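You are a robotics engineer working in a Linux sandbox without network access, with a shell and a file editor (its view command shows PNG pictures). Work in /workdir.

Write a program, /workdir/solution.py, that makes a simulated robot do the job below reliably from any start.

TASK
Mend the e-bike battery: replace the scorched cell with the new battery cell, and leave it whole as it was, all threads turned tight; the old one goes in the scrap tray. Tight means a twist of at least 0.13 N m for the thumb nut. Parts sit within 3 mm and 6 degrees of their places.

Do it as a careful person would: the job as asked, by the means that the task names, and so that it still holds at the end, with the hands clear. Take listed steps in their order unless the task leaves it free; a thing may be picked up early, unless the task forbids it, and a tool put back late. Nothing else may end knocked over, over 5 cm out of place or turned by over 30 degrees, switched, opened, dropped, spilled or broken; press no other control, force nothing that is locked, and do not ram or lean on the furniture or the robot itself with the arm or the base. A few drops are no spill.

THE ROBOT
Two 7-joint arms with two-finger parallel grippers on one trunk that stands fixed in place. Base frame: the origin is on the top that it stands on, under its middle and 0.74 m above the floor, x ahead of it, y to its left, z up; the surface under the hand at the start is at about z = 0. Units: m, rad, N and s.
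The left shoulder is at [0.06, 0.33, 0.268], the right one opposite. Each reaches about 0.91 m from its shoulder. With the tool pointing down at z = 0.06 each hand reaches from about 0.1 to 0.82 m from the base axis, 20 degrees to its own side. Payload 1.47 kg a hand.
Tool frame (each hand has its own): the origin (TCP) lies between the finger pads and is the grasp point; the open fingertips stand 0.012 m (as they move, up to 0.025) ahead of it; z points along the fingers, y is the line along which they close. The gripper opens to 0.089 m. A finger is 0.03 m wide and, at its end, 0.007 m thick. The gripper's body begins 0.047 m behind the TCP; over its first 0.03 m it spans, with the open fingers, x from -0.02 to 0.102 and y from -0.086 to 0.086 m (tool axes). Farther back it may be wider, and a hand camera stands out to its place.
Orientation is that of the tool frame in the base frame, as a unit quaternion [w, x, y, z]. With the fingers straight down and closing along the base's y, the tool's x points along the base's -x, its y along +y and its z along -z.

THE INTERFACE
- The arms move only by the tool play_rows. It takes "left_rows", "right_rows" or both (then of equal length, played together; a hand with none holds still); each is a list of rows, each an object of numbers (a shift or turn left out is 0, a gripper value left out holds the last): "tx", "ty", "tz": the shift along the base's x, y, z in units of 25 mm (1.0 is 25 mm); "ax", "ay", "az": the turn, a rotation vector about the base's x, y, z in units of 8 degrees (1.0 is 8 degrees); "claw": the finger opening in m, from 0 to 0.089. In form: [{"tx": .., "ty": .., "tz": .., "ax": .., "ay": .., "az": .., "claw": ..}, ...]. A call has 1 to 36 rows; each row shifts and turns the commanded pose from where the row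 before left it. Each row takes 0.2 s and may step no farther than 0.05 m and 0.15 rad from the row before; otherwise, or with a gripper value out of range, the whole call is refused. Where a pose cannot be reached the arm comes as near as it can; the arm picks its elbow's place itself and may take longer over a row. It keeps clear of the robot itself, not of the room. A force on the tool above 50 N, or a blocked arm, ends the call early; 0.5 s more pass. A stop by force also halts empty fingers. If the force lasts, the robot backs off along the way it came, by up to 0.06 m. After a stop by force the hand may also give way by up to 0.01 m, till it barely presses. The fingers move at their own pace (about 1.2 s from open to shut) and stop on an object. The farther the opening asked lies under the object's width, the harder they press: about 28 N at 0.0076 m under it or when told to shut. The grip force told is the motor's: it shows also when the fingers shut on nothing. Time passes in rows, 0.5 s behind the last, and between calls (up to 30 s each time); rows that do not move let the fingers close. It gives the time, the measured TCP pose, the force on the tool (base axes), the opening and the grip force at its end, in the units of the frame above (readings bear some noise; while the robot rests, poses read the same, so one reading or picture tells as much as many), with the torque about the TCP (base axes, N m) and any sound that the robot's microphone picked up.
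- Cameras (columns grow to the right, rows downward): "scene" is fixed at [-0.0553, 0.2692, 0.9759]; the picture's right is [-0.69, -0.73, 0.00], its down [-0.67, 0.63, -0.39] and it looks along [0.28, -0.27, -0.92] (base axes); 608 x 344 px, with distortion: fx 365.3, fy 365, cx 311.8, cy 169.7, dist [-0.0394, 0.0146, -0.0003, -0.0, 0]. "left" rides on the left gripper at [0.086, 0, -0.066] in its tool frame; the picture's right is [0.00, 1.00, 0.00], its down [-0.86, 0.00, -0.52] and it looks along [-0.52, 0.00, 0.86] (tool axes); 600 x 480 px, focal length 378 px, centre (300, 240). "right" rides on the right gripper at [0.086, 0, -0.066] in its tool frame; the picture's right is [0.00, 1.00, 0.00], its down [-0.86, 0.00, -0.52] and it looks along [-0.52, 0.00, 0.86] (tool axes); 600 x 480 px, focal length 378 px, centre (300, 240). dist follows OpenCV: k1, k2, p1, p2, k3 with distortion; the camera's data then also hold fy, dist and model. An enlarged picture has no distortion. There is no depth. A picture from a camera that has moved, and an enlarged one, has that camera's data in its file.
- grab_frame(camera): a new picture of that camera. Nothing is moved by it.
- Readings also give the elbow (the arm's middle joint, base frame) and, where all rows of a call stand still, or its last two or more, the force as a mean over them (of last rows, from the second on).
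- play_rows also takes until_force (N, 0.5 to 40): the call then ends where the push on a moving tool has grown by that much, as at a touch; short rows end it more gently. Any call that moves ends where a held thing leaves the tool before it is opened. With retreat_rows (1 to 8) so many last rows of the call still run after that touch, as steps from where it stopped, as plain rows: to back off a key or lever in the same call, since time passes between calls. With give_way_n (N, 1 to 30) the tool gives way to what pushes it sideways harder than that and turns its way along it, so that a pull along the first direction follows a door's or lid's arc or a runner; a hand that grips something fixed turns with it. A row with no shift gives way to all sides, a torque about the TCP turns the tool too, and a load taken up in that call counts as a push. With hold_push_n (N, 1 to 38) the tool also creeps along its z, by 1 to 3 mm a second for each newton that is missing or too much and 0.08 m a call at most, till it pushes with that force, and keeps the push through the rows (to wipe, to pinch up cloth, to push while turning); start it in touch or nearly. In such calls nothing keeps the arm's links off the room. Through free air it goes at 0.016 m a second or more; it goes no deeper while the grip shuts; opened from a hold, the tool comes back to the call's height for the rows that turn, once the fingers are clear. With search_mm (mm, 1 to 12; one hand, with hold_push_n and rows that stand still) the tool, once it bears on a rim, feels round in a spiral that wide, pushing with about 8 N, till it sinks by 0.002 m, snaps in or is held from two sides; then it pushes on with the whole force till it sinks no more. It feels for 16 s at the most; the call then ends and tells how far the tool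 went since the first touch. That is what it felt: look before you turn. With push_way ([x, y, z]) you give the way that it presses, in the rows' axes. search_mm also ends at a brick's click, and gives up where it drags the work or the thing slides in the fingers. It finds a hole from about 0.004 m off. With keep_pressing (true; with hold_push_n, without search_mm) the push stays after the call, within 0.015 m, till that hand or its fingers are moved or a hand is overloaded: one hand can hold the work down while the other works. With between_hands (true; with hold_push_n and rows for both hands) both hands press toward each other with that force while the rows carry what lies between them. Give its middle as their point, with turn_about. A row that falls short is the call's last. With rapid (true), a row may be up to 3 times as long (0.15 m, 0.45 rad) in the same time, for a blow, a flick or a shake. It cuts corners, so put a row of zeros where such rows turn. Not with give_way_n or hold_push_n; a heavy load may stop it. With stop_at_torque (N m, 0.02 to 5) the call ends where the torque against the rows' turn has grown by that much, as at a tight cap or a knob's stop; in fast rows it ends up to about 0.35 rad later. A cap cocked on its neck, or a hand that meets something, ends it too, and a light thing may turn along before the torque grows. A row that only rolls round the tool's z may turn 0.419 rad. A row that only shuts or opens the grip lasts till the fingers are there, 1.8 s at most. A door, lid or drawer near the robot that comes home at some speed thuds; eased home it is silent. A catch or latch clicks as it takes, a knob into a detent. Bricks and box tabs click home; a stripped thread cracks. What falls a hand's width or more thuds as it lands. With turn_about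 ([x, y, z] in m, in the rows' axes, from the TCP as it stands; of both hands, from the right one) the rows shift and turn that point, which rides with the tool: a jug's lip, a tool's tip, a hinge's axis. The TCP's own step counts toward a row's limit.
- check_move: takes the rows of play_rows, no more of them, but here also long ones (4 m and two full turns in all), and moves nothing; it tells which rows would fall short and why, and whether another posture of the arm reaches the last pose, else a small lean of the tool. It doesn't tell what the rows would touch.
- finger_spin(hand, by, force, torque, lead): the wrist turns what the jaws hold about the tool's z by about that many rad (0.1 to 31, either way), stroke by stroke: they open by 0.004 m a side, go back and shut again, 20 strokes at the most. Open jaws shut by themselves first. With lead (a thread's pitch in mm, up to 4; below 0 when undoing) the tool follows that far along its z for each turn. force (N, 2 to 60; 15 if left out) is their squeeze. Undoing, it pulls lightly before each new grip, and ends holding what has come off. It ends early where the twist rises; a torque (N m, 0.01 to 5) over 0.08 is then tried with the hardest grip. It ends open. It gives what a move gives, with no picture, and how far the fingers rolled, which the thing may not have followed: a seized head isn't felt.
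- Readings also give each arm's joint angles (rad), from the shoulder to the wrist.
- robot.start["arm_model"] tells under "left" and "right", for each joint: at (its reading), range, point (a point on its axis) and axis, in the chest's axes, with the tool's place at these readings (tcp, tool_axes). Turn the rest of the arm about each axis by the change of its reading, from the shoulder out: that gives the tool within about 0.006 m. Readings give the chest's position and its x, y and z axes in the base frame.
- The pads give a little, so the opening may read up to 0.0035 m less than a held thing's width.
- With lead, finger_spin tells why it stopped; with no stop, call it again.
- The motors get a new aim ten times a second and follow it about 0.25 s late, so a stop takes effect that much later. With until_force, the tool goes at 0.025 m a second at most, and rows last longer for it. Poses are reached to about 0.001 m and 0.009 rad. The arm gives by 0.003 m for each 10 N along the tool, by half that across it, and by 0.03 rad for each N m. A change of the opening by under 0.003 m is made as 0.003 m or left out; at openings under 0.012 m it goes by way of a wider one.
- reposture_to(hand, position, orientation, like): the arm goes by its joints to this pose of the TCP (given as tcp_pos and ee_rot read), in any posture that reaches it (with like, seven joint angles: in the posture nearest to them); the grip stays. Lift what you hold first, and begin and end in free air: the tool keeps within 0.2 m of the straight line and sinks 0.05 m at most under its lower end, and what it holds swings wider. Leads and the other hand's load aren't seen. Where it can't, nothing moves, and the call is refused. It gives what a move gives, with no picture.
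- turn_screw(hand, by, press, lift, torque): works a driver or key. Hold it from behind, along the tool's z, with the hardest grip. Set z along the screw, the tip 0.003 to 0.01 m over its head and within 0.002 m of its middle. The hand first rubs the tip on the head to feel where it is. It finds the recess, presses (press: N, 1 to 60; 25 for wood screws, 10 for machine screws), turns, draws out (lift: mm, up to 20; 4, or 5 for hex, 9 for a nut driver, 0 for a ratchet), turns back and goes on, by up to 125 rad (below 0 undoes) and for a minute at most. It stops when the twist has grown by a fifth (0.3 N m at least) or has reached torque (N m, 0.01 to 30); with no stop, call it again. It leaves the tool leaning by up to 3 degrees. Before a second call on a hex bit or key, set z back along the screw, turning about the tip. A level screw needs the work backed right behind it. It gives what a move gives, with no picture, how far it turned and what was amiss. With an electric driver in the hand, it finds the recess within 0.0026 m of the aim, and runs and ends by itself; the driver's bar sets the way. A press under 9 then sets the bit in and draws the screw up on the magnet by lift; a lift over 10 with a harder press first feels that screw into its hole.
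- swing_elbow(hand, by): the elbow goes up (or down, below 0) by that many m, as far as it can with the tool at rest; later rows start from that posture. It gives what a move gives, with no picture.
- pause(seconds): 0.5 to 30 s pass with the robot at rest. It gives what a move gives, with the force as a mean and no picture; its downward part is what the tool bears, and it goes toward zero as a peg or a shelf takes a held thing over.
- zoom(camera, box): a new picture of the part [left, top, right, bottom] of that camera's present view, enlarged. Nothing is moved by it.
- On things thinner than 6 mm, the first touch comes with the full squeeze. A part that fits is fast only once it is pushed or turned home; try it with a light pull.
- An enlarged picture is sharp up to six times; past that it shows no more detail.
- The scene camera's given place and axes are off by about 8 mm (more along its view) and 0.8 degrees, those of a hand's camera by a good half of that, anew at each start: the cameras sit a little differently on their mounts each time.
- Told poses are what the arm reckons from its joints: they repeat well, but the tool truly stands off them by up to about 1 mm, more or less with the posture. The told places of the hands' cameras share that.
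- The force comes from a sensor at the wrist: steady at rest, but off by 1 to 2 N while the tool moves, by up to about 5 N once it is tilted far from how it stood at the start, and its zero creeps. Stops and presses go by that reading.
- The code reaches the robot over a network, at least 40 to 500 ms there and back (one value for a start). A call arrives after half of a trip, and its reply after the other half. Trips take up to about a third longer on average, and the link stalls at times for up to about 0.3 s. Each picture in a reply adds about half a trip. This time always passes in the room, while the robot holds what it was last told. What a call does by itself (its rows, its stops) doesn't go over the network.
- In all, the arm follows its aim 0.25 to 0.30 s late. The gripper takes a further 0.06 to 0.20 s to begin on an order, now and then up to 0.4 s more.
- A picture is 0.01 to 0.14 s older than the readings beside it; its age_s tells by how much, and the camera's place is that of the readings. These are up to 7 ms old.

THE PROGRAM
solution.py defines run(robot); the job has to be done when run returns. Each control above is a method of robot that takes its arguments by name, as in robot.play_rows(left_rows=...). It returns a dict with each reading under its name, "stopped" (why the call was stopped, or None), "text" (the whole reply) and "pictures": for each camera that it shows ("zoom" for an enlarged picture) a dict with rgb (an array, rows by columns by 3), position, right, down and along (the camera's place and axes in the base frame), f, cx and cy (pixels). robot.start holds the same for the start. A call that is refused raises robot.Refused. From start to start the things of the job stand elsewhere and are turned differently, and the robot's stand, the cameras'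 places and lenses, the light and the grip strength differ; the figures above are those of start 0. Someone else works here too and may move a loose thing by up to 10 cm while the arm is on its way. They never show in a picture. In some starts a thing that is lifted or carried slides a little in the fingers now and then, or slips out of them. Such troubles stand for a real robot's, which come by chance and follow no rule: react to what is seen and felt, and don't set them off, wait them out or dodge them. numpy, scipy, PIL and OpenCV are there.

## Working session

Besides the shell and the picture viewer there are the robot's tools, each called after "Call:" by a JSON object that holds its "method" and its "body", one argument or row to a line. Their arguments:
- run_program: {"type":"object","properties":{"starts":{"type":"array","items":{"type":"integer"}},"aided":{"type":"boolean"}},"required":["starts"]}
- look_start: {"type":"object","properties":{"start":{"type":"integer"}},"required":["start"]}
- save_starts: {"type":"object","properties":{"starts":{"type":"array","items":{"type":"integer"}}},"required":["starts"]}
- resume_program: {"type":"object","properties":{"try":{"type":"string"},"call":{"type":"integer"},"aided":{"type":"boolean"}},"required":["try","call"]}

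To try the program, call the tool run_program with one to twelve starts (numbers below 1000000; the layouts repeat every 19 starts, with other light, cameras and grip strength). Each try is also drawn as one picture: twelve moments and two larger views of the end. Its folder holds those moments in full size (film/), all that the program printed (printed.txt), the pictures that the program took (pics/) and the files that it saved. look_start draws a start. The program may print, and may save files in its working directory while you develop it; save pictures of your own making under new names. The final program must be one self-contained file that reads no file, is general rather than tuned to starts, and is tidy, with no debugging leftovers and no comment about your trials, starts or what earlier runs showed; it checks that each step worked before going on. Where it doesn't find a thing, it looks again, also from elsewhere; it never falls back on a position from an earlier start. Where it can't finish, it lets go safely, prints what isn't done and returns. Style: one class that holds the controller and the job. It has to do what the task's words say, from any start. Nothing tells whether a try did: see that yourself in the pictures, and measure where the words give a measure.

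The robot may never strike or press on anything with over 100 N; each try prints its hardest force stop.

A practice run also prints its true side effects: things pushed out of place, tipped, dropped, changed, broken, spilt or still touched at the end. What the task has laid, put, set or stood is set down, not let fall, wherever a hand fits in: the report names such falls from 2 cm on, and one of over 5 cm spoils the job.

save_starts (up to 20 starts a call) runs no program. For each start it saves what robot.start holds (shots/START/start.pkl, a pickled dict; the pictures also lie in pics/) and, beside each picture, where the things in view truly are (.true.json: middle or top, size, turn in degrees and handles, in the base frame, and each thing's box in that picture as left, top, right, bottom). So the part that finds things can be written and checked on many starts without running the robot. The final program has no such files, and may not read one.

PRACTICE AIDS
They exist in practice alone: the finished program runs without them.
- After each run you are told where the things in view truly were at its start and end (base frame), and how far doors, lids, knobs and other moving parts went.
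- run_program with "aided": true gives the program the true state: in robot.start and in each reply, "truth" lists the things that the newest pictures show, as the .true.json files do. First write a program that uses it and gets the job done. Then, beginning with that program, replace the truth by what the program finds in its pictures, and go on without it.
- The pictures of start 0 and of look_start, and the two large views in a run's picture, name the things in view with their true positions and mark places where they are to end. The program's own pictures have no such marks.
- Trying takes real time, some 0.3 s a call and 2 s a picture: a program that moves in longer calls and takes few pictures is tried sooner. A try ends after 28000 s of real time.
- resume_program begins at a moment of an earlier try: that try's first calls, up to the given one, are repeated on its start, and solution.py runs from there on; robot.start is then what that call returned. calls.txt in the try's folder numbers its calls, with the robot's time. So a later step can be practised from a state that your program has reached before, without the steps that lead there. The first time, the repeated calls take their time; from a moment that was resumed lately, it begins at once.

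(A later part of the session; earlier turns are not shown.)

```bash
cd /workdir && cat src/d_plan.py
```

```text
    # ---- Finding things ----

    def on_battery(self, place, margin=0.0):
        along, across = (place[:2] - self.battery[:2]) @ axes(self.battery)[:2, :2]
        return abs(along) < 0.16 + margin and abs(across) < 0.028 + margin

    def in_tray(self, place):
        tray = self.places.get('tray')
        return tray is not None and (np.abs((place - tray)[:3] @ axes(tray))[:2] < [0.05, 0.038]).all()

    def seated(self, name):
        """Whether a part is in its own place on the battery, or nearly."""
        if name not in self.seats:
            return name != 'new cell'
        place, seat = self.places[name], self.seats[name]
        return apart(place, seat) < 0.008 and abs(place[2] - seat[2]) < 0.02 and abs(place[4]) < 10

    def rests(self, name, near, anywhere):
        """The ways in which a thing may lie around a place, each with a test of where that can be, and whether aloft."""
        (length, width, height), lying = THINGS[name]['size'], abs(near[4]) > 45
        twins = [place for other, place in self.places.items() if other != name and THINGS[other] is THINGS[name]]
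        tops = self.tops([name, *(other for other in THINGS if THINGS[other]['round'])])
        tops[tops == THINGS['tray']['size'][2]] = TRAY_FLOOR

        def lies_at(level, place):
            under = tops[self.footprint(name, place, -0.003)]
            borne = (under == level).any() and (length > 0.2 or (under <= level).mean() > 0.8)
            return borne and (level or not self.on_battery(place)) and all(apart(place, twin) > 0.012 for twin in twins)

        if name in SEATS and name not in self.seats:
            yield pose((*near[:2], SEATS[name][1]), near[3]), lambda place: self.battery is None or self.on_battery(place), False
            return
        if name in SEATS and (anywhere or self.on_battery(near)):
            seat = self.on_axis(*SEATS[name])
            yield shifted(seat, yaw=180 * round((near[3] - seat[3]) / 180)), lambda place: apart(place, seat) < 0.02 + length / 4, False
        if name in self.places and name not in self.lost and near[2] > (width if lying else height) / 2 + 0.003:
            yield pose(near, near[3], near[4] * lying), lambda place: apart(place, near) < 0.02 + length / 2, True
        for level in np.unique(tops) if anywhere else [0]:
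            yield pose((*near[:2], level + height / 2), near[3]), functools.partial(lies_at, level), level > 0
            if 'cell' in name:
                yield pose((*near[:2], level + width / 2), near[3], -90), functools.partial(lies_at, level), level > 0

    def settled(self, name, place):
        """The pose in which a long thing comes to rest on what stands under it."""
        body, tops = block(THINGS[name]['size'], 0.008), self.tops([name])
        leaning = (pose(place, place[3], tilt) for tilt in sorted(range(-40, 41), key=abs))
        return min((raised(at, self.floor(at, body, tops) - at[2]) for at in leaning), key=lambda at: at[2])

    def in_sight(self, name, place, views):
        """Whether nothing that is known to stand on the table hides a place from all of the views."""
        ground = self.ground((name, 'old cell'), 0)
        rays = (np.linspace(raised(place, THINGS[name]['size'][2] / 2)[:3], view['origin'], 80) for view in views)
        return any((ground[map_cells(ray[:, :2])] < np.maximum(ray[:, 2], 0.035)).all() for ray in rays)

    def spot(self, name, views, near, radius):
        """The likeliest pose of a thing within a radius of a place, and how well the views bear it out."""
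        boxy, best = not THINGS[name]['round'], (None, 0)

        def fit(start, aloft):
            if boxy and aloft:
                start = self.settled(name, self.fit(name, views, start, aloft=True)[0])
            at, share = self.fit(name, views, start, with_ends=boxy)
            return at, share - 0.08 * aloft

        for rest, possible, aloft in self.rests(name, near, anywhere=radius > 0.2 and name in self.seats):
            fits = [fit(start, aloft) for start in (*self.candidates(name, views, rest, radius), rest)
                    if possible(start) and (name not in self.places or self.in_sight(name, start, views))]
            for at, _ in fits[:3] if boxy and len(views) < 3 else ():
                along = [shifted(at, by * THINGS[name]['size'][0] * axes(at)[:, 0]) for by in np.arange(-20, 21) / 60]
                fits.append(fit(self.likeliest(name, views, along), aloft))
            best = max([best, *fits], key=lambda found: found[1])
            if best[1] > 0.85:
                return best
        if boxy and name in self.fallen and best[1]:
            at, share = self.fit(name, views, best[0], aloft=True, with_ends=True)
            if share > best[1] + 0.15:
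                return at, share - 0.15
        return best

    def lookout(self, x, y, tilt):
        return pose((x, y, SAFE_HEIGHT), bearing([x, y] - self.posts[self.hand]) - 180, tilt)

    def sightings(self, name):
        """Search for a thing: from where the hand is, then from the lookouts of both hands."""
        near, views, first = self.places.get(name, pose((0.3, 0.05, 0))), [], self.hand
        if 'cell' in name and name in self.seats and self.on_battery(near):
            yield self.cell_in_seat(name)
        if name in self.places:
            yield self.spot(name, [self.look()], near, 0.3 if name in self.lost else 0.14)
        for hand in sorted(LENS_PLACE, key=lambda hand: hand != first):
            self.work_with(hand)
            for lookout in sorted(LOOKOUTS[hand] + MORE_LOOKOUTS[hand], key=lambda spot: apart(near, spot)):
                if self.approach([[self.lookout(*lookout)]]):
                    views.append(self.look())
                    yield self.spot(name, views[-2:], near, 0.3 if name in self.places and len(views) < 4 else 0.8)

    def find(self, name):
        """Update a thing's place from the first sighting that is sure or as expected, or else from the best one."""
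        hand, place, best = self.hand, None, 0.4
        expected = None if name in self.lost else self.places.get(name)
        for at, share in self.sightings(name):
            if share > best:
                place, best = at, share
                if best > 0.58 or expected is not None and apart(at, expected) < 0.008:
                    break
        self.work_with(hand)
        self.places[name] = self.must(place, f'the {name} is nowhere to be seen')
        self.heights[self.footprint(name, place, 0.03) & (self.heights == WALL)] = 0

    def survey(self):
        """Look the table over with both hands, map it and find the battery, the tray and the new cell."""
        shots = [self.snapshot(hand, self.robot.start['pictures'][hand]) for hand in LENS_PLACE]
        self.work_with('right')
        for hand in ('left', 'right'):
            self.work_with(hand)
            self.move(THINGS['cover']['opening'])
            for lookout in LOOKOUTS[hand]:
                self.move(self.lookout(*lookout), step=0.045, slack=0.1)
                shots.append(self.grab())
            self.calibrate([shot for shot in shots if shot['hand'] == hand])
        views = [self.develop(shot) for shot in shots]
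        table = np.zeros(MAP_SHAPE, np.uint8)
        cv2.fillConvexPoly(table, cv2.convexHull(cv2.findNonZero((self.heights == 0).astype(np.uint8))), 1)
        self.heights[(table == 0) & ((self.grid[..., 0] > 0.56) | (np.abs(self.grid[..., 1]) > 0.57))] = WALL
        for post in ([0, 0], *self.posts.values()):
            around = np.linalg.norm(self.grid - post, axis=2) < 0.13
            self.heights[around] = np.minimum(self.heights[around], 0.03)
        for name in ('cover', 'tray', 'new cell'):
            place, share = self.spot(name, views, pose((0.3, 0.05, 0), -90), 0.8)
            if share > 0.3:
                self.places[name] = place
            else:
                self.find(name)
            self.heights[self.footprint(name, self.places[name], 0.02)] = 0
            if name == 'cover':
                self.set_battery(self.places[name])

    def set_battery(self, middle):
        self.battery = pose((*middle[:2], 0), middle[3])
        self.places.update({name: self.on_axis(*seat) for name, seat in FIXTURES.items()})

    def on_axis(self, along, height):
        return pose(placed(np.array([along, 0, height]), self.battery), self.battery[3])

    def inspect_row(self):
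        """Look at the open row from the side. Gives the view and how much of a colour each cell shows at a height."""
        self.work_with('right')
        views = [self.on_axis(0, 0.19) + pose(side * out * axes(self.battery)[:, 1], -90 * side)
                 for out in (0.05, 0.01) for side in (1, -1)]
        self.must(self.approach([view] for view in views), 'the cells cannot be looked at')
        view = self.look()
        side = np.sign((view['origin'] - self.battery[:3]) @ axes(self.battery)[:, 1])

        def share(colour, low, high):
            patch = box([(-0.003, 0.003), (side * 0.0102, side * 0.0102), (low, high)], 0.001)
            points = placed(patch + CELL_SITES[:, None, None] * [1, 0, 0], self.battery)
            return self.sample(self.mask(view, colour), self.project(view, points)).mean(axis=1)

        return view, share

    def cell_in_seat(self, name):
        """A sighting of a cell at the scorched one's site; its red end tells how deep it sits."""
        seat = pose((*self.seats[name][:2], CELL_HEIGHT), self.battery[3])
        view, share = self.inspect_row()
        sunk = self.sunk(view, seat)
        if sunk is None or share(THINGS[name]['colour'], 0.04, 0.054)[self.site] < 0.4:
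            return None, 0
        return raised(seat, -sunk), 1

    # ---- Keeping clear ----

    def footprint(self, name, place, margin=0.0):
        corners = placed(block(np.add(THINGS[name]['size'], 2 * margin)), place)
        cells = ((corners[:, :2] - MAP_CORNER) / MAP_STEP).round().astype(np.int32)[:, ::-1]
        return cv2.fillConvexPoly(np.zeros(MAP_SHAPE, np.uint8), cv2.convexHull(np.ascontiguousarray(cells)), 1) > 0

    def tops(self, ignore=()):
        """How high the known things reach, as a map."""
        tops = [placed(block(THINGS[name]['size']), place)[:, 2].max().round(4) * self.footprint(name, place)
                for name, place in self.places.items() if name not in ignore]
        return np.max([np.zeros(MAP_SHAPE), *tops], axis=0)

    def ground(self, ignore=(), margin=2):
        """How high whatever stands on the table reaches, with a margin of some map cells all round."""
        heights = np.maximum(self.heights, self.tops(ignore))
        for post in ([0, 0], *self.posts.values()):
            heights[np.linalg.norm(self.grid - post, axis=2) < POST + 0.01 * margin] = CLUTTER_TOP
        return ndimage.maximum_filter(heights, 2 * margin + 1)

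    def parts_on_battery(self):
        return tuple(name for name, place in self.places.items() if self.on_battery(place))

    def hull(self, width):
        """Points of the hand and of what it holds, in the tool frame."""
        points = [filled(sum(hand_boxes(width), []))]
        if self.held:
            thing = THINGS[self.held['name']]
            load = block(np.add(thing['size'], 0 if thing['round'] else [0.01, 0.01, 0]), 0.012)
            points.append((placed(load, self.load_pose()) - self.aim[:3]) @ tool_axes(self.aim))
        return np.concatenate(points)

    @staticmethod
    def floor(tool, hull, ground):
        """How low the TCP can go at a pose."""
        points = hull @ tool_axes(tool).T
        return (ground[map_cells(points[:, :2] + tool[:2])] - points[:, 2]).max()

    def within_reach(self, tool, spare=0.0):
        """A rough test of whether the wrist is neither too near to the shoulder nor too far, nor fully wound."""
        wrist = backed(tool, WRIST)[:3] - [*self.posts[self.hand], SHOULDER]
        return (np.hypot(*wrist[:2]) > 0.2 + spare and np.linalg.norm(wrist) < 0.73 - spare
                and abs(wrap(tool[3] - self.radial_yaw(tool))) < 178 - 600 * spare)

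    def clear(self, path, hull, ground):
        """Whether the hand stays in the arm's reach and above the ground along a path."""
        tools = path[:1] + [tool for leg in zip(path, path[1:]) for tool in self.between(*leg, 0.015, 8)]
        return all(self.within_reach(tool) and self.floor(tool, hull, ground) < tool[2] + 0.001 for tool in reversed(tools))

    def travel_costs(self, hull, ground, tilt):
        """For each yaw and each node of a coarse map, the cost of getting there by a short, low way within reach.

        A load is kept from the foot of tall things, where the hand could not pick it up if it fell.
        """
        nodes, rim = self.grid[::NODE, ::NODE], 70
        nook = ramp(ndimage.distance_transform_edt(ground < 0.12)[::NODE, ::NODE] * MAP_STEP, 0.11, 0.04) * bool(self.held)
        padded, tolls = np.pad(ground, rim, 'edge'), []
        for yaw in YAWS:
            tool = pose((0, 0, 0), yaw, tilt)
            points = hull @ tool_axes(tool).T
            points = points[np.argsort(points[:, 2])]
            cells, lowest = np.unique((points[:, :2] / MAP_STEP / 2).round().astype(int) * 2 + rim, axis=0, return_index=True)
            floor = np.zeros(nodes.shape[:2], np.float32)
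            for (i, j), z in zip(cells, points[lowest, 2]):
                np.maximum(floor, padded[i:i + MAP_SHAPE[0]:NODE, j:j + MAP_SHAPE[1]:NODE] - z, out=floor)
            climb = (np.maximum(floor + points[0, 2] - (0 if self.held else 0.1), 0) / 0.05) ** 2
            wrists = nodes + backed(tool, WRIST)[:2]
            x, y = np.moveaxis(wrists - self.posts[self.hand], -1, 0)
            cramped = np.min([np.linalg.norm(wrists - post, axis=2) for post in self.posts.values()], axis=0) < 0.23
            stretch = np.hypot(np.hypot(x, y), floor + 0.03 + backed(tool, WRIST)[2] - SHOULDER)
            tolls.append(1 + climb + 0.3 * ndimage.maximum_filter(climb, 3) + 4 * nook + 30 * cramped
                         + 30 * (stretch > 0.7) + 300 * (np.abs(yaw - bearing((x, y)) + 180) > 170))
        tolls, costs = np.array(tolls, np.float32), np.full(np.shape(tolls), np.inf, np.float32)
        costs[node_at(self.aim)] = 0
        for _ in range(100):
            costs = np.minimum(costs, ndimage.minimum_filter(costs, 3) + tolls)
        return costs

    def cheapest_way(self, goal, costs):
        """The smoothed chain of poses that leads from the hand to a goal at the least cost."""
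        chain, home = [np.array(node_at(goal))], node_at(self.aim)
        while 0 < costs[tuple(chain[-1])] < np.inf:
            around = (chain[-1] + box([(-1, 1)] * 3).astype(int)).clip(0, np.subtract(costs.shape, 1))
            chain.append(around[np.argmin(costs[tuple(around.T)] + 0.01 * np.linalg.norm(around - home, axis=1))])
        chain = ndimage.uniform_filter1d(np.array(chain[::-1], float), 3, axis=0, mode='nearest')
        tilts = np.linspace(self.aim[4], goal[4], len(chain))
        return [self.aim, *(pose((*(MAP_CORNER + NODE * MAP_STEP * node[1:]), 0), np.interp(node[0], range(len(YAWS)), YAWS), tilt)
                            for node, tilt in zip(chain[1:-1], tilts[1:])), goal]

    def headroom(self):
        """The gap to keep under the hand and its load; a tall load may slide down in the fingers."""
        return 0.032 if self.held and THINGS[self.held['name']]['size'][2] > 0.05 else 0.015

    def lifted(self, corners, hull, ground):
        """Poses a row apart through the corners of a way. A load rises late and sinks early, so it is carried low.

        Where the way begins or ends close beside something tall, it passes that without a margin.
        """
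        start, goal, legs = corners[0], corners[-1], np.diff(corners, axis=0)
        rows = np.maximum(np.linalg.norm(legs[:, :2], axis=1) / self.pace(), np.linalg.norm(legs[:, 3:], axis=1) / TURN)
        marks = np.r_[0, np.cumsum(rows + 1e-6)]
        samples = np.linspace(0, marks[-1], 2 * int(np.ceil(marks[-1])) + 1)
        tools = np.stack([np.interp(samples, marks, values) for values in np.transpose(corners)], 1)
        roomy, tight = (np.array([self.floor(tool, hull, heights) for tool in tools])
                        for heights in (ground, ndimage.minimum_filter(ground, 7)))
        beside = (roomy > tight + 0.1) & (roomy > 0.16)
        beside = np.logical_and.accumulate(beside) | np.logical_and.accumulate(beside[::-1])[::-1]
        low = np.array([self.floor(tool, hull, np.where(ground < 0.12, ground, 0)) for tool in tools])
        needs = ndimage.maximum_filter1d(np.where(beside, np.maximum(tight, low), roomy) + self.headroom(), 5)
        if not self.held:
            needs = np.maximum(needs, np.linspace(start[2], goal[2], len(needs))).clip(TRAVEL_HEIGHT * (apart(start, goal) > 0.02))
        needs[[0, -1]] = np.maximum(needs[[0, -1]], [start[2], goal[2]])
        tools[:, 2] = np.minimum(np.maximum.accumulate(needs), np.maximum.accumulate(needs[::-1])[::-1])
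        if self.held:
            tools[:, 2] = np.minimum(tools[:, 2], ndimage.grey_closing(needs, 11, mode='nearest'))
        return [*tools[::2], goal]

    def routes(self, goal, hull, ground, costs):
        """Ways from the hand's pose to a goal. The straight one comes first, unless it climbs or a load could roll off."""
        straight = self.lifted([self.aim, goal], hull, ground)
        rolls = self.held and THINGS[self.held['name']]['round'] and apart(self.aim, goal) > 0.06
        plain = not rolls and max(tool[2] for tool in straight) < max(straight[0][2], straight[-2][2]) + 0.03
        if plain:
            yield straight
        yield self.lifted(self.cheapest_way(goal, costs((self.aim[4] + goal[4]) // 10 * 5)), hull, ground)
        if not plain:
            yield straight

    def reachable(self, path):
        """The robot's own word on a path: True, False, or None if its last pose is beyond the arm altogether."""
        rows = next(rows for rows in (self.rows(path, 0.05 * k, 20 * k) for k in range(1, 20)) if len(rows) <= 36)
        text = self.call('check_move', **{self.hand + '_rows': rows})['text']
        return None if 'no clear posture' in text else 'fall short' not in text

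    def clear_works(self, works, ignore, opening):
        """Those of the works, lists of poses, along which the hand touches nothing; the tightest come last.

        The things named in ignore are no obstacle to the fingers, which are taken to be at the given opening.
        """
        hull, body, tight = self.hull(opening), filled(hand_boxes(0)[1]), []
        grounds = [(self.ground(ignore, margin), self.ground((), margin)) for margin in (0, 1)]

        def fits(work, some, whole):
            return self.clear(work, hull, some) and self.clear(work, body, whole) and self.clear(work[:1], hull, whole)

        for work in works:
            work = [shifted(tool, yaw=self.unwound(work[0])[3] - work[0][3]) for tool in work]
            if fits(work, *grounds[1]):
                yield work
            else:
                tight.append(work)
        yield from (work for work in tight if fits(work, *grounds[0]))

    def approach(self, works, ignore=(), opening=None):
        """Go to the start of the first work that is clear and in reach, and give that work.

        On the way, the hand keeps above any place that the tray or the new cell may have been moved to.
        """
        if any(apart(self.aim, post) < 0.2 for post in self.posts.values()):
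            self.make_room()
        hull, ground = self.hull(self.sensed('grip_width')), self.ground()
        wary = np.max([ground] + [THINGS[name]['size'][2] * self.footprint(name, place, 0.1) for name, place
                                  in self.places.items() if name in ('tray', 'new cell') and name not in ignore], axis=0)
        costs = functools.lru_cache(lambda tilt: self.travel_costs(hull, wary, tilt))
        for work in self.clear_works(works, ignore, opening or self.sensed('grip_width')):
            for way in self.routes(work[0], hull, wary, costs):
                path = way[:-2:len(way) // 16 + 1] + way[-2:] + work[1:]
                verdict = self.reachable(path)
                if verdict is not None and self.ease_elbow(path):
                    verdict = self.reachable(path)
                if verdict:
                    self.move(way[0], None, *way[1:-1], None, way[-1])
                    return work
                if verdict is None:
                    break
        return None

    def make_room(self):
        """If the arm is hemmed in and cannot rise, shift it sideways to where it can."""
        hull, ground = self.hull(self.sensed('grip_width')), self.ground((), 0)
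        for step in sorted(box([(-0.06, 0.06), (-0.06, 0.06), (0, 0)], 0.03), key=np.linalg.norm):
            aside = shifted(self.aim, step)
            if (not step.any() or self.clear([self.aim, aside], hull, ground)) and self.reachable([aside, raised(aside, 0.05)]):
                self.move(aside, slack=0.1)
                return

    def free_places(self, name, tilt=0.0):
        """Places on the table to set a thing down at, best first: roomy, away from loose things and not far off."""
        thing, ground = THINGS[name], self.ground()
        length, width, height = np.ptp(placed(block(thing['size']), pose((0, 0, 0), 0, tilt)), axis=0)
        if 'nut' in name and 'bar' not in self.seats:
            for lane in itertools.islice(self.free_places('bar'), 1):
                ground = np.maximum(ground, 0.01 * self.footprint('bar', lane, 0.02))
        loose = np.any([self.footprint(*entry) for entry in self.places.items() if not self.on_battery(entry[1])], axis=0)
        for end in {'new cell', 'tray'} & set(self.places):
            loose[map_cells(np.linspace(self.places[end][:2], self.battery[:2], 50))] = True
        room, leeway, sky = (ndimage.distance_transform_edt(free) * MAP_STEP for free in (ground == 0, ~loose, ground < 0.12))
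        merit = ramp(room - width / 2, 0, 0.06) + 0.6 * ramp(leeway, 0, 0.15) + 0.5 * ramp(sky, 0.03, 0.16)
        merit[room < width / 2 + 0.015] = -np.inf
        spots = self.grid[::2, ::2].reshape(-1, 2)
        spots = spots[(np.abs(np.linalg.norm(spots - self.posts['right'], axis=1) - 0.45) < 0.16) & (spots[:, 0] > 0.1)
                      & (np.linalg.norm(spots - self.posts['left'], axis=1) > 0.23)]
        yaws = self.battery[3] + np.arange(-180, 180, 15)
        spines = np.linspace(-0.5, 0.5, 15)[:, None] * (length - width) * [[axes(pose((0, 0, 0), yaw))[:2, 0]] for yaw in yaws]
        wrists = spots[:, None] - self.posts[self.hand] + [
            backed(self.tool_for(pose((0, 0, 0), yaw, tilt)), WRIST)[:2] for yaw in yaws]
        wound = np.abs(wrap(yaws - self.held['twist'] - bearing(np.moveaxis(wrists, -1, 0)) + 180))
        askew = wound if thing['round'] else np.abs(yaws - self.battery[3])
        hull, laden = filled(sum(hand_boxes(thing['opening']), [])), self.hull(self.held['opening'])
        way = np.linalg.norm(spots - self.aim[:2], axis=1)
        if thing['round']:
            costs = self.travel_costs(laden, ground, self.aim[4]).min(axis=0)[tuple(np.array(map_cells(spots)) // NODE)]
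            way = np.minimum(costs - costs.min(), 60) * NODE * MAP_STEP
        worth = (merit[map_cells(spots[:, None, None] + spines)].min(axis=2) - 9 * ramp(wound, 110, 170) - askew / 400
                 - 4 * ramp(np.abs(np.linalg.norm(wrists, axis=2) - 0.45), 0.17, 0.24)
                 - 0.75 * (way + np.linalg.norm(spots - self.battery[:2], axis=1))[:, None])
        tried = [self.load_pose()] if tilt else []

        def can_be_taken(grip):
            work = [self.unwound(backed(grip, 0.08)), self.unwound(grip)]
            return (all(self.within_reach(tool, 0.03) for tool in work) and self.clear(work, hull, ground)
                    and (not tilt or self.reachable(work)))

        for index in np.argsort(-worth, axis=None)[:(worth > -5).sum()]:
            place = pose((*spots[index // len(yaws)], height / 2), yaws[index % len(yaws)], tilt)
            grips = self.lying_grips(place, *LYING_GRIPS[0][:2]) if tilt else [[raised(place, thing['rise'] + thing['behind'])]]
            if (all(apart(place, other) > 0.04 or abs(wrap(place[3] - other[3])) > 40 for other in tried)
                    and (name != self.held['name'] or self.clear([raised(self.tool_for(place), 0.01)], laden, ground))
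                    and any(can_be_taken(grip) for grip, in grips)):
                tried.append(place)
                yield place
```

```bash
cd /workdir && cat src/e_handle.py
```

```text
    # ---- Handling ----

    @staticmethod
    def must(outcome, trouble):
        if outcome is None or outcome is False:
            raise RuntimeError(trouble)
        return outcome

    def upright_grips(self, name, tilts=(0,), asides=(0,)):
        """Grips on a thing that stands; aside draws the pads off its middle, to keep them from what is behind it.

        A loose round thing is gripped twice, crosswise, where there is room; that centres it.
        """
        thing, place = THINGS[name], self.places[name]
        any_side = 'nut' in name or 'cell' in name and not self.seated(name)
        yaws = self.radial_yaw(place) + np.array(sorted(range(-165, 180, 15), key=abs)) if any_side else (
            place[3] + np.array([0, 180]))
        for aside, tilt in itertools.product(asides, tilts):
            for twist, yaw in itertools.product((90, -90, 0) if any_side and not tilt and not aside else (0,), yaws):
                facing = pose(place, yaw, place[4] * np.cos(np.radians(yaw - place[3])))
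                point = pose(placed(np.array([aside if tilt > 0 else -aside, 0, thing['rise']]), facing), yaw, tilt)
                grip = backed(point, thing['behind']) if thing['rise'] else raised(
                    point, finger_depth(0, tilt) - finger_depth(0, 0) + thing['behind'])
                yield [shifted(grip, yaw=-twist / 2), shifted(grip, yaw=twist / 2)] if twist else [grip]

    @staticmethod
    def lying_grips(place, ways, points):
        """Grips on a lying cell at points in its own frame, with the fingers just clear of the table."""
        place = pose(place, place[3] + 180 * (place[4] > 0), -90)
        for (turn, tilt), point in itertools.product(ways, points):
            height = place[2] - 0.0055 + finger_depth(CELL['size'][2 if turn % 180 else 1], tilt)
            yield [pose((*placed(np.array(point), place)[:2], height), place[3] + turn, tilt)]

    def grip_works(self, name, choices):
        """Ways to take a thing: a viewpoint, a nearer one, the grips, the lift and the way out."""
        for grips in choices:
            first, last = grips[0], grips[-1]
            if any(apart(first, old) < 0.01 and abs(wrap(first[3] - old[3])) + abs(first[4] - old[4]) < 20 for old in self.spent):
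                continue
            leaning = last[4] and not self.seated(name)
            lift = raised(last, 0.008 if leaning else 0.022)
            out = backed(lift, 0.05 if leaning else 0.01 * (THINGS[name]['size'][2] > 0.05))
            if THINGS[name]['round']:
                yield [backed(first, 0.08), backed(first, 0.04), *grips, lift, out]
                continue
            for up, ahead in ((0.11, 0.11), (0.16, 0.05), (0.2, 0)):
                yield [shifted(raised(first, up), ahead * axes(first)[:, 0]), raised(first, 0.11), *grips, lift, out]

    def same_place(self, name, place):
        known, thing = self.places[name], THINGS[name]
        turned = abs(wrap(place[3] - known[3])) > 2.5 and (not thing['round'] or abs(known[4]) > 45)
        return not turned and (np.abs((place - known)[:3] @ axes(known)) < np.multiply(thing['size'], 0.04) + 0.005).all()

    def sight(self, name, grips):
        """Come up to a thing for one of the grips, looking twice on the way. Gives the work, aimed anew."""
        steady = False
        for _ in range(5):
            before = self.places[name]
            ignore = self.parts_on_battery() if self.seated(name) else (name, 'tray')[:1 + self.in_tray(before)]
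            work = self.approach(self.grip_works(name, grips()), ignore)
            if work is None or 'cell' in name and self.seated(name):
                return work
            viewpoint = self.aim
            if not steady:
                self.find(name)
            change = self.places[name] - before
            self.must(bool(abs(change[4]) < 45), f'the {name} does not lie as it did')
            change[3:] *= [bool(before[4]) or not THINGS[name]['round'], 0]
            work = [tool + change for tool in work]
            moved, left = not self.same_place(name, before), apart(self.aim, viewpoint) > 0.01
            steady = left and not moved
            if moved or left or not self.reachable(work[1:]):
                continue
            self.move(work[1])
            place, share = self.fit(name, [self.look()], self.places[name])
            if share > 0.4 and self.same_place(name, place):
                return work
        raise RuntimeError(f'the {name} does not stay in sight')

    def squeeze(self, name):
        """Shut the fingers on a thing, and give way to it if it is fixed. Tells whether it is a nut on its rim."""
        widths = THINGS[name]['size'][1:] if abs(self.places[name][4]) > 45 or 'nut' in name else THINGS[name]['size'][1]
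        self.move(0.0)
        self.must(bool(np.abs(self.sensed('grip_width') - widths).min() < 0.004), f'the fingers missed the {name}')
        if self.seated(name):
            across = self.aim_axes[:, 1]
            self.move(shifted(self.aim, across * ((self.grab()['tcp'] - self.aim[:3]) @ across)))
        return 'nut' in name and self.sensed('grip_width') < 0.017

    def hold(self, name, opening, on_rim=False):
        """Note how the thing that the fingers are shut on sits in the hand. A twist means a grip by its ends."""
        place = self.places.pop(name)
        turn = wrap(place[3] - self.aim[3])
        twist = 90 * np.sign(turn) if abs(place[4]) > 45 and abs(abs(turn) - 90) < 45 else 0
        flipped = abs(turn) > 90 and not twist
        self.held = dict(name=name, offset=(place[:3] - self.aim[:3]) @ self.aim_axes * [1, 0, 1], twist=twist,
                         tilt=self.aim[4] - (-place[4] if flipped else place[4]), opening=opening,
                         width=float(self.sensed('grip_width')), on_rim=on_rim)
        if flipped and name in self.seats and not THINGS[name]['round']:
            self.seats[name] = shifted(self.seats[name], yaw=180)

    def measure_load(self):
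        """Look how the held thing sits in the hand; it may have slid."""
        name, view, place = self.held['name'], self.look(), self.load_pose()
        if name == 'cover':
            sag = self.sag(view, place) - 0.002
            self.must(bool(abs(sag) < 0.006), 'the cover has slid in the fingers')
            place = raised(place, -max(sag - 0.0015, 0))
        elif name == 'bar':
            place, share = self.fit(name, [view], place, in_hand=True)
            self.must(bool(share > 0.5), f'the {name} sits askew in the hand')
        elif name == 'new cell':
            place = raised(place, -max((self.sunk(view, place) or 0) - 0.001, 0))
        elif 'nut' in name:
            drop = self.must(self.bore_drop(view, place), f'the {name} sits askew in the hand')
            place = raised(place, -drop * (drop > 0.0015))
        self.held.update(offset=(place[:3] - self.aim[:3]) @ self.aim_axes * [1, 0, 1], tilt=self.aim[4] - place[4])

    def pick(self, name, grips, opening):
        """Take a thing and lift it a little. Tells whether the working hand found a way to it."""
        self.get_set(opening)
        work = self.sight(name, grips)
        if work is None:
            return False
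        _, _, first, *second, lift, out = work
        seated = self.seated(name)
        self.spent += [first] * (not seated)
        self.move(backed(first, 0.036))
        self.must(self.move(first, step=0.005, until_force=4), f'the fingers met something on the way to the {name}')
        on_rim = self.squeeze(name)
        for grip in second:
            self.move(opening, grip, turn=20)
            if self.squeeze(name):
                self.move(opening, first, turn=20)
                self.squeeze(name)
                on_rim, lift, out = True, pose(lift, first[3]), pose(out, first[3])
            self.places[name][:2] = self.aim[:2]
        self.hold(name, opening, on_rim)
        if name not in self.seats:
            with contextlib.suppress(RuntimeError):
                self.measure_load()
            self.seats[name] = self.load_pose()
        self.must(self.move(raised(self.aim, lift[2] - first[2]), step=0.005, until_force=38), f'the {name} is stuck')
        self.move(self.aim + out - lift, step=0.02)
        self.spent = []
        return True

    def fetch(self, name, tilt=0.0):
        """Take a thing with whichever hand and grip get at it, the plainest first."""
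        thing = THINGS[name]
        if abs(self.places[name][4]) > 45:
            styles = [(lambda style=style: self.lying_grips(self.places[name], *style), opening)
                      for *style, opening in LYING_GRIPS]
        else:
            most, asides = (15, (0,)) if self.seated(name) else (thing['lean'], thing['asides'])
            tilts = dict.fromkeys(lean for lean in (tilt, 0, -15, 15, 30, -30, 45, -45) if abs(lean) <= most)
            grips = functools.partial(self.upright_grips, name, tilts, asides)
            styles = [(grips, thing['opening']), (grips, thing['size'][1] + 0.01)]
        for hand, style in itertools.product(('right', 'left'), styles):
            self.work_with(hand)
            if self.pick(name, *style):
                return
        self.spent = []
        raise RuntimeError(f'there is no way to the {name}')

    def let_go(self):
        """Open the fingers where they are and draw back."""
        name, opening = self.held['name'], self.held['opening']
        self.places[name], self.held = self.load_pose(), None
        self.places[name][4] = 90 * round(self.places[name][4] / 90) * ('cell' in name)
        self.move(opening)
        self.move(withdrawn(self.aim, 0.08 if THINGS[name]['round'] else 0.11), slack=0.05)

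    def hover(self, places, ignore=()):
        """Carry the held thing over the first of the places that the hand gets to. Gives the work, if there is one."""
        goals = (self.tool_for(place) for place in places)
        height = self.headroom() + (0.025 if ignore else 0.005)
        return self.approach(([raised(goal, height), goal, withdrawn(goal, 0.08), goal] for goal in goals),
                             ignore, self.held['opening'])

    def put(self, places, ignore=()):
        """Set the held thing down at the first of the places that the hand gets to. Tells whether there was one."""
        work = self.hover(places, ignore)
        if work is None:
            return False
        if self.touch_down(work[1]) > 0.003:
            self.held['offset'] += self.aim_axes[2] * -np.clip(self.touch_down(work[1], 8), 0, 0.012)
        self.let_go()
        return True

    def put_aside(self):
        """Set the held thing down on the table: upright, or a cell that was taken lying once more on its side."""
        name, lean = self.held['name'], self.held['tilt']
        tilts = [0] if -50 < lean < 95 and not self.held['twist'] else []
        if abs(lean) > 25 and 'cell' in name:
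            tilts.append(-90 * np.sign(lean))
        self.must(any(self.put(itertools.islice(self.free_places(name, tilt), 80)) for tilt in tilts),
                  f'there is no room for the {name}')
        self.find(name)

    def seat(self, works, slack):
        """Lower the held part into its seat, feeling round for it if it stands higher than slack.

        Gives the work that was used, or None if the hand found no way to the seat.
        """
        name = self.held['name']
        work = self.approach(works, self.parts_on_battery(), self.held['opening'])
        if work is None:
            return None
        self.measure_load()
        goal = self.tool_for(pose(self.seats[name], work[0][3]))
        self.move(pose((*goal[:2], self.aim[2]), *goal[3:]))
        if self.touch_down(goal) > slack and self.touch_down(goal, 6) > slack:
            self.feel_for_hole()
            if self.aim[2] - goal[2] > slack or apart(self.aim, goal) > 0.006:
                self.move(pose((*self.aim[:2], work[0][2]), *self.aim[3:]), step=0.01)
                self.fallen.add(name)
                raise RuntimeError(f'the {name} does not go into its seat')
        return work

    def press_home(self):
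        """Push the held cover down till it snaps in."""
        self.move(raised(self.aim, -0.03), step=0.003, slack=1, until_force=33)
        self.follow()
        self.must('snap' in self.reading['text'] or bool(self.load_pose()[2] < self.seats['cover'][2] + 0.0013),
                  'the cover does not snap in')

    def over_seat(self, yaw=None):
        """The poses of the hand with the held part just clear of the battery, and in its seat."""
        name = self.held['name']
        seat = self.seats[name] if yaw is None else pose(self.seats[name], yaw)
        goal = self.tool_for(seat)
        bottom = (0.078 if 'cell' in name else 0.099) + self.headroom()
        return [raised(goal, bottom - seat[2] + THINGS[name]['size'][2] / 2), goal]

    # ---- The thumb nuts ----

    def stroke_works(self, place):
        """Ways to turn a nut: down to it at one end of a range of yaws, round to the other end, and up again."""
        grip = pose(raised(place, NUT['behind']), self.radial_yaw(place))
        for span, off in itertools.product((180, 120, 90, 60), sorted(range(-135, 136, 15), key=abs)):
            high, low = shifted(grip, yaw=off + span / 2), shifted(grip, yaw=off - span / 2)
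            yield [raised(high, 0.03), high, low, raised(low, 0.03)]

    def stroke(self, start, end, **guard):
        """Take a new grip on a nut at one pose and turn it to another. Tells whether the turn ran to its end."""
        self.aim[2] += (self.sensed('tcp_pos')[2] - self.aim[2]) / 3
        self.move(0.028, pose(start, self.aim[3]), start, None, 0.0, *([] if guard else [end]), turn=23)
        self.must(bool(self.sensed('grip_width') > 0.017), 'the fingers missed the nut')
        return not guard or self.move(end, **guard)

    def unscrew(self, name):
        """Turn a nut off its stud and end holding it."""
        self.work_with('right')
        self.get_set(NUT['opening'])
        _, high, low, _ = self.must(self.approach(self.stroke_works(self.places[name]), self.parts_on_battery()),
                                    f'there is no way to the {name}')
        self.look()
        self.move(pose((*self.places[name][:2], self.aim[2]), high[3]))
        self.must(self.move(pose((*self.aim[:2], high[2]), high[3]), step=0.005, until_force=4),
                  f'the fingers met something on the way to the {name}')
        self.squeeze(name)
        self.move(0.03, pose(self.aim, max(high[3] - 90, low[3])), turn=23)
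        self.squeeze(name)
        loosened, self.seats[name] = name in self.seats, pose((*self.aim[:2], SEATS[name][1]))
        span, grip = high[3] - low[3], pose((*self.aim[:2], high[2]), low[3])
        rise = THREAD_PITCH * span / 360
        for count in range(int(2 * THREAD_LENGTH / rise)):
            self.stroke(raised(grip, count * rise), shifted(grip, (0, 0, (count + 1) * rise), span))
            if (loosened or count * rise > 0.85 * THREAD_LENGTH) and self.comes_off():
                self.places[name] = raised(self.aim, -NUT['behind'])
                self.hold(name, NUT['opening'])
                self.move(raised(self.aim, 0.02), step=0.005)
                return
        raise RuntimeError(f'the {name} does not come off')

    def comes_off(self):
        """Pull lightly at the gripped nut and tell whether it follows."""
        start, height, force = self.aim.copy(), self.sensed('tcp_pos')[2], self.sensed('force')[2]
        self.move(raised(start, 0.004), None, None, slack=0.01)
        if self.sensed('tcp_pos')[2] - height > 0.0025 and self.sensed('force')[2] - force > -2.5:
            return True
        self.move(start)
        return False

    def tip_over(self, name):
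        """Set the held nut down with the hand leaning back, so that it falls over."""
        lean = TIPPED - self.held['tilt']
        height = finger_depth(0, TIPPED) + 0.002 - self.tool_for(pose((0, 0, 0), 0, lean))[2]
        places = (pose((*place[:2], height), place[3] + off, lean)
                  for place in itertools.islice(self.free_places(name), 200) for off in (0, 15, -15))
        self.must(self.put(places), f'there is no room to turn the {name} over')
        self.places[name][2] = NUT['size'][2] / 2
        self.find(name)

    def turn_over(self, name):
        """Take the held nut anew with the hand leaning forward and tip it onto its rim, then onto its other face."""
        self.put_aside()
        self.must(self.pick(name, lambda: self.upright_grips(name, (TIPPED - 72,)), NUT['opening']),
                  f'there is no room to turn the {name} over')
        self.tip_over(name)
        yaw = self.aim[3]
        if self.pick(name, lambda: [[pose(raised(self.places[name], NUT['behind']), yaw)]], NUT['opening']):
            self.tip_over(name)

    def screw_on(self, name):
        """Set the held nut on its stud, run it down and turn it tight. Tells whether it was done.

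        A nut that is upside down finds no thread and drops over the stud; it is lifted off and turned over.
        """
        if self.held['on_rim'] or self.bore_drop(self.look(), self.load_pose()) is None:
            self.tip_over(name)
            return False
        work = self.seat(self.stroke_works(self.seats[name]), THREAD_LENGTH + 0.0025)
        if work is None:
            return False
        height = self.load_pose()[2] + NUT['behind'] - 0.0008
        if self.load_pose()[2] < self.seats[name][2] + 0.002:
            self.move(raised(self.aim, 0.025), step=0.005)
            self.turn_over(name)
            return False
        self.places[name], self.held = self.seats[name], None
        self.run_down(name, *work[1:3], height)
        return True

    def run_down(self, name, high, low, height):
        span, seated = high[3] - low[3], high[2]
        fall, torques = THREAD_PITCH * span / 360, [0.24, 0.24, 0.21, 0.18]
        for _ in range(int(2 * THREAD_LENGTH / fall)):
            start, end = raised(high, height - seated), raised(low, max(height - fall - seated, 0))
            height = end[2]
            if self.stroke(start, end, turn=23, stop_at_torque=0.1):
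                continue
            if not self.stroke(pose(end, high[3]), pose(end, high[3] - 60), turn=1.7, stop_at_torque=torques[0]):
                self.move(NUT['opening'], high, raised(high, 0.03), turn=15)
                return
            torques = torques[1:] or torques
        raise RuntimeError(f'the {name} does not get tight')
```

```bash
cd /workdir && cat src/f_job.py src/y_flip.py src/z_dev.py
```

```text
    # ---- The job ----

    def take_off(self, name):
        """Take the cover, a nut or the bar off the battery and set it down on the table."""
        if name not in self.places:
            self.places[name] = self.on_axis(*SEATS[name])
        if self.seated(name) or self.on_battery(self.places[name], 0.03) or self.in_tray(self.places[name]):
            if 'nut' in name and self.seated(name):
                self.unscrew(name)
            else:
                self.fetch(name)
            self.put_aside()

    def open_cover(self):
        self.take_off('cover')
        self.set_battery(self.seats['cover'])
        self.places.update({name: self.on_axis(*SEATS[name]) for name in ('bar', 'first nut', 'second nut')})

    def grip_suits(self):
        """Whether the held thing can go to its place as it is gripped."""
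        name, tool = self.held['name'], self.tool_for(np.zeros(5))
        lean, aside = {'cover': (5, 0.01), 'bar': (30, 0.1), 'old cell': (180, 0.1), 'new cell': (20, 0.004)}.get(name, (5, 0.002))
        return abs(tool[4]) < lean and np.hypot(*tool[:2]) < aside and not self.held['twist']

    def bring(self, name, deliver, tilt=0.0):
        """Take a thing and deliver it. Till the grip suits that, set it down on the table and take it anew."""
        for _ in range(4):
            self.fetch(name, tilt)
            if self.grip_suits() and deliver():
                return
            if self.held:
                self.put_aside()
        raise RuntimeError(f'the {name} cannot be brought to its place')

    def find_old_cell(self):
        first, second = self.seats['first nut'], self.seats['second nut']
        self.set_battery(pose((first + second) / 2, bearing(first - second)))
        share = self.inspect_row()[1]
        green, brown = share('green', 0.036, 0.054), share('brown', 0.036, 0.054)
        self.site = np.argmax(brown - green)
        self.must(bool(green[self.site] < 0.4), 'no cell looks scorched')
        self.must(bool(share('red', 0.066, 0.073)[self.site] > 0.4), 'the new cell would have to go in upside down')
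        self.places['old cell'] = self.on_axis(CELL_SITES[self.site], CELL_HEIGHT)

    def scrap_old_cell(self):
        self.find_tray()
        fell, self.fallen = 'old cell' in self.fallen, self.fallen - {'old cell'}
        if fell or not self.in_tray(self.places['old cell']):
            spare = apart(self.places['tray'], self.posts['right']) + 0.02 - 0.235
            tilt = 0 if spare > 0 else np.degrees(np.arcsin(max(spare / WRIST, -0.5))) - 3
            self.bring('old cell', self.set_in_tray, tilt)
            self.find_tray()
            self.find('old cell')
            self.must(bool(self.in_tray(self.places['old cell'])), 'the old cell is not in the tray')

    def find_tray(self):
        self.work_with('right')
        self.move(WIDE)
        tray = self.places['tray']
        away = (tray[:2] - self.posts['right']) / apart(tray, self.posts['right'])
        self.approach([pose((*(tray[:2] + out * away), up), self.radial_yaw(tray) + off)]
                      for up, out, off in itertools.product((0.2, 0.3), (0, 0.04, 0.08, 0.12), (0, 45, -45)))
        self.find('tray')

    def set_in_tray(self):
        """Carry the held cell over the tray, see that the tray is still there, and set the cell down in it."""
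        if self.hover(self.tray_places(), ('tray',)) is None:
            return False
        place, share = self.spot('tray', [self.look()], self.places['tray'], 0.14)
        if share > 0.58 and apart(place, self.places['tray']) > 0.012:
            self.places['tray'] = place
        return self.put(self.tray_places(), ('tray',))

    def tray_places(self):
        """Places in the tray for the held cell: upright, or lying if that is how it was taken."""
        tray, lean, (width, _, length) = self.places['tray'], self.held['tilt'], CELL['size']
        if abs(lean) > 58:
            return [pose((*tray[:2], TRAY_FLOOR + width / 2), tray[3] + flip, -90 * np.sign(lean)) for flip in (0, 180)]
        away = (tray[:2] - self.posts['right']) / apart(tray, self.posts['right'])
        return [pose((*(tray[:2] + out * away), TRAY_FLOOR + length / 2), self.radial_yaw(tray) + off)
                for out in (0, 0.012, 0.022) for off in sorted(range(-180, 180, 30), key=abs)]

    def fit_new_cell(self):
        name = 'new cell'
        self.seats[name] = self.seats['old cell']
        if not self.seated(name) or self.places[name][2] > CELL_HEIGHT + 0.007:
            self.bring(name, lambda: self.seat((self.over_seat(self.battery[3] + flip) for flip in (0, 180)), 0.008))
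            self.let_go()
        self.find(name)
        self.must(bool(self.seated(name) and self.places[name][2] < CELL_HEIGHT + 0.007),
                  'the new cell is not in its seat')

    def put_on(self, name):
        if 'nut' in name:
            self.bring(name, lambda: self.screw_on(name))
            return
        self.bring(name, lambda: self.seat([self.over_seat()], 0.0045 if name == 'cover' else 0.003))
        if name == 'cover':
            self.press_home()
        self.let_go()

    def recover(self):
        """After a setback: set down what is held, or open the fingers and draw back. Look for what was lost."""
        if self.held:
            self.put_aside()
        else:
            self.move(min(max(0.04, float(self.sensed('grip_width')) + 0.01), WIDE), slack=0.1)
            self.move(backed(self.aim, np.clip(0.16 - self.aim[2], 0, 0.08)), slack=0.1)
        while self.lost:
            self.find(self.lost[-1])
            self.lost.pop()

    def give_up(self):
        """Let go safely: at a free place or, failing that, on whatever is under the hand."""
        if self.held and self.attempt(self.put_aside, 1) and self.held:
            self.move(raised(self.aim, -self.aim[2]), step=0.005, slack=1, until_force=5)
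            self.let_go()
        self.stand_ready()

    def attempt(self, step, tries=8):
        """Do a step, recovering from setbacks. Gives the last trouble if it does not work."""
        last = None
        for _ in range(tries):
            try:
                if last:
                    self.recover()
                step()
                return None
            except RuntimeError as trouble:
                last = trouble
        return last

    def run(self):
        steps = [('look the table over', self.survey), ('take the cover off', self.open_cover),
                 *((f'take the {name} off', lambda name=name: self.take_off(name))
                   for name in ('first nut', 'second nut', 'bar')),
                 ('find the scorched cell', self.find_old_cell),
                 ('put the scorched cell in the scrap tray', self.scrap_old_cell),
                 ('fit the new cell', self.fit_new_cell),
                 *((f'put the {name} back on', lambda name=name: self.put_on(name))
                   for name in ('bar', 'second nut', 'first nut', 'cover'))]
        for done, (title, step) in enumerate(steps):
            trouble = self.attempt(step)
            if trouble:
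                self.attempt(self.give_up, 2)
                print(f'Stopped because {trouble}. Not done:', '; '.join(title for title, _ in steps[done:]))
                return
        self.attempt(self.stand_ready, 2)
        print('The battery is mended.')


def run(robot):
    BatteryMender(robot).run()


_screw_on = Dev.screw_on


def flipping(self, name):
    done = self.__dict__.setdefault('flipped', set())
    if name not in done:
        done.add(name); self.say('FORCED FLIP'); self.turn_over(name); return False
    return _screw_on(self, name)


Dev.screw_on = flipping


# ======== development only ========
import pickle, sys, time, traceback
np.set_printoptions(precision=4, suppress=True, linewidth=220)


INJECT = 0.0
LIMIT = 1000


class Recorder:
    def __init__(self, robot, out):
        self._r, self._o, self.start, self.Refused = robot, out, robot.start, robot.Refused
        pickle.dump(robot.start, out); out.flush()

    def __getattr__(self, name):
        def f(**a):
            try:
                r = getattr(self._r, name)(**a)
            except self._r.Refused as e:
                pickle.dump((name, a, str(e)), self._o); self._o.flush(); raise
            pickle.dump((name, a, dict(r)), self._o); self._o.flush()
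            return r
        return f


def short(v):
    if isinstance(v, np.ndarray): return np.array2string(v, precision=4, suppress_small=True, separator=' ', max_line_width=999).replace('  ', ' ')
    if isinstance(v, dict) and 'rgb' in v: return '<view %s>' % v.get('n')
    if isinstance(v, list) and len(v) > 2 and isinstance(v[0], dict): return '<%d views>' % len(v)
    if isinstance(v, (list, tuple)): return '[' + ', '.join(short(x) for x in v[:6]) + (', ..]' if len(v) > 6 else ']')
    if isinstance(v, (float, np.floating)): return '%.4g' % v
    if callable(v) or hasattr(v, '__next__'): return '~'
    return str(v)[:200]


class Dev(BatteryMender):
    depth, calls, pics, truth = 0, 0, 0, {}

    def __init__(self, robot, log='log.txt'):
        self.log = open(log, 'w'); self.t0 = time.time(); self.drops = 0
        self.dice = np.random.default_rng(int(robot.start['pictures']['scene']['rgb'].sum()) if 'scene' in robot.start.get('pictures', {}) else 0)
        super().__init__(robot)

    def say(self, *a):
        print('%4d %6.1f ' % (self.calls, self.reading['time_s']) + ' ' * self.depth + ' '.join(map(str, a)), file=self.log, flush=True)

    def call(self, control, **a):
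        self.calls += 1
        if self.calls > LIMIT: raise MemoryError('too many calls')
        r = super().call(control, **a)
        if control == 'check_move':
            if 'every row' not in r['text']: self.say('check:', r['text'][:230].replace('\n', ' '))
        elif control != 'grab_frame':
            h = self.hand; extra = [l for l in r['text'].split('\n') if l and not l.startswith(('left_', 'right_', 'chest', 'head', 'time_s', 'stops so', 'right joints', 'left joints'))]
            self.say(control[:4], len(a.get(h + '_rows', ())), {k: v for k, v in a.items() if k not in (h + '_rows', 'hand', 'orientation')} or '', 'aim', short(self.aim), 'at', r[h + '_tcp_pos'], 'w', r[h + '_grip_width'], 'g', r[h + '_grip_force'], 'F', r[h + '_force'], 'J', str(np.round(r[h + '_joint angles'], 1).tolist()).replace(' ', ''), '!! ' + ' | '.join(extra)[:260] if extra else '')
        elif r.get('truth'):
            for t in r['truth']:
                if 'centre' in t and self.truth.get(t['name']) != (t['centre'], t.get('yaw'), t.get('tilt')):
                    self.truth[t['name']] = (t['centre'], t.get('yaw'), t.get('tilt'))
                    if not self.held: self.say('TRUTH', t['name'], *self.truth[t['name']])
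        return r

    step, skip = -1, 0

    def dump(self):
        keys = 'heights places seats lost fallen spent battery site lens_error table_tone hand aim aim_axes held calls step'.split()
        with open('states.pkl' if self.log.name == 'log.txt' else '/dev/null', 'ab') as f: pickle.dump({k: getattr(self, k) for k in keys}, f)

    def attempt(self, step, *a):
        if a: return super().attempt(step, *a)
        self.step += 1
        if self.step < self.skip: return None
        self.dump(); past = []

        def once():
            try: step()
            except RuntimeError as e:
                past.append(str(e))
                if len(past) > 2 and len(set(past[-3:])) == 1 and 'slipped' not in past[-1]: raise TimeoutError(past[-1])
                raise
        try: return super().attempt(once)
        except TimeoutError as e: return e

    def move(self, *path, **k):
        if INJECT and self.held and not k and len(path) > 4 and self.dice.random() < INJECT and self.drops < 4:
            self.drops += 1
            rows = self.rows(path, self.pace(), TURN); n = int(self.dice.integers(0, len(rows) - 2))
            self.say('INJECT', self.held['name'], n, 'of', len(rows))
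            rows = rows[:n + 2]; rows[n] = dict(rows[n], claw=min(self.held['width'] + 0.01, WIDE))
            for first in range(0, len(rows), 36): self.call('play_rows', **{self.hand + '_rows': rows[first:first + 36]})
            self.call('play_rows', **{self.hand + '_rows': [{'claw': 0.0}]}); self.follow(); self.check_load()
            raise RuntimeError('injected, but still held')
        return super().move(*path, **k)

    def grab(self):
        v = super().grab(); v['n'] = self.calls; return v


def traced(name, brief=False):
    def f(self, *a, **k):
        if name in ('recover', 'seat', 'put_aside'): self.dump()
        if not brief: self.say('>', name, *map(short, a), *('%s=%s' % (x, short(y)) for x, y in k.items()))
        self.depth += 1; t = time.process_time()
        try:
            r = getattr(BatteryMender, name)(self, *a, **k)
        except RuntimeError as e:
            self.depth -= 1; self.say('<', name, 'RAISED', e); raise
        self.depth -= 1
        if brief or r is not None: self.say('<', name, *(map(short, a) if brief else ()), '=', short(r), '(%.1fs)' % (time.process_time() - t) if time.process_time() - t > 0.5 else '')
        return r
    setattr(Dev, name, f)


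for _n in 'survey find pick put seat unscrew screw_on take_off put_on scrap_old_cell fit_new_cell work_with recover let_go approach inspect_row measure_load fetch find_old_cell cell_in_seat put_aside tip_over turn_over give_up'.split():
    if hasattr(BatteryMender, _n): traced(_n)
for _n in 'fit spot touch_down comes_off sunk sag'.split():
    traced(_n, True)


def run(robot):
    m = Dev(Recorder(robot, open('rec.pkl', 'wb')))
    try:
        m.run()
    except Exception:
        traceback.print_exc(file=m.log); print('CRASH', traceback.format_exc()[-100:])
    m.say('END real %.0f s' % (time.time() - m.t0), 'lens', short(m.lens_error['right'])); m.log.flush()
```

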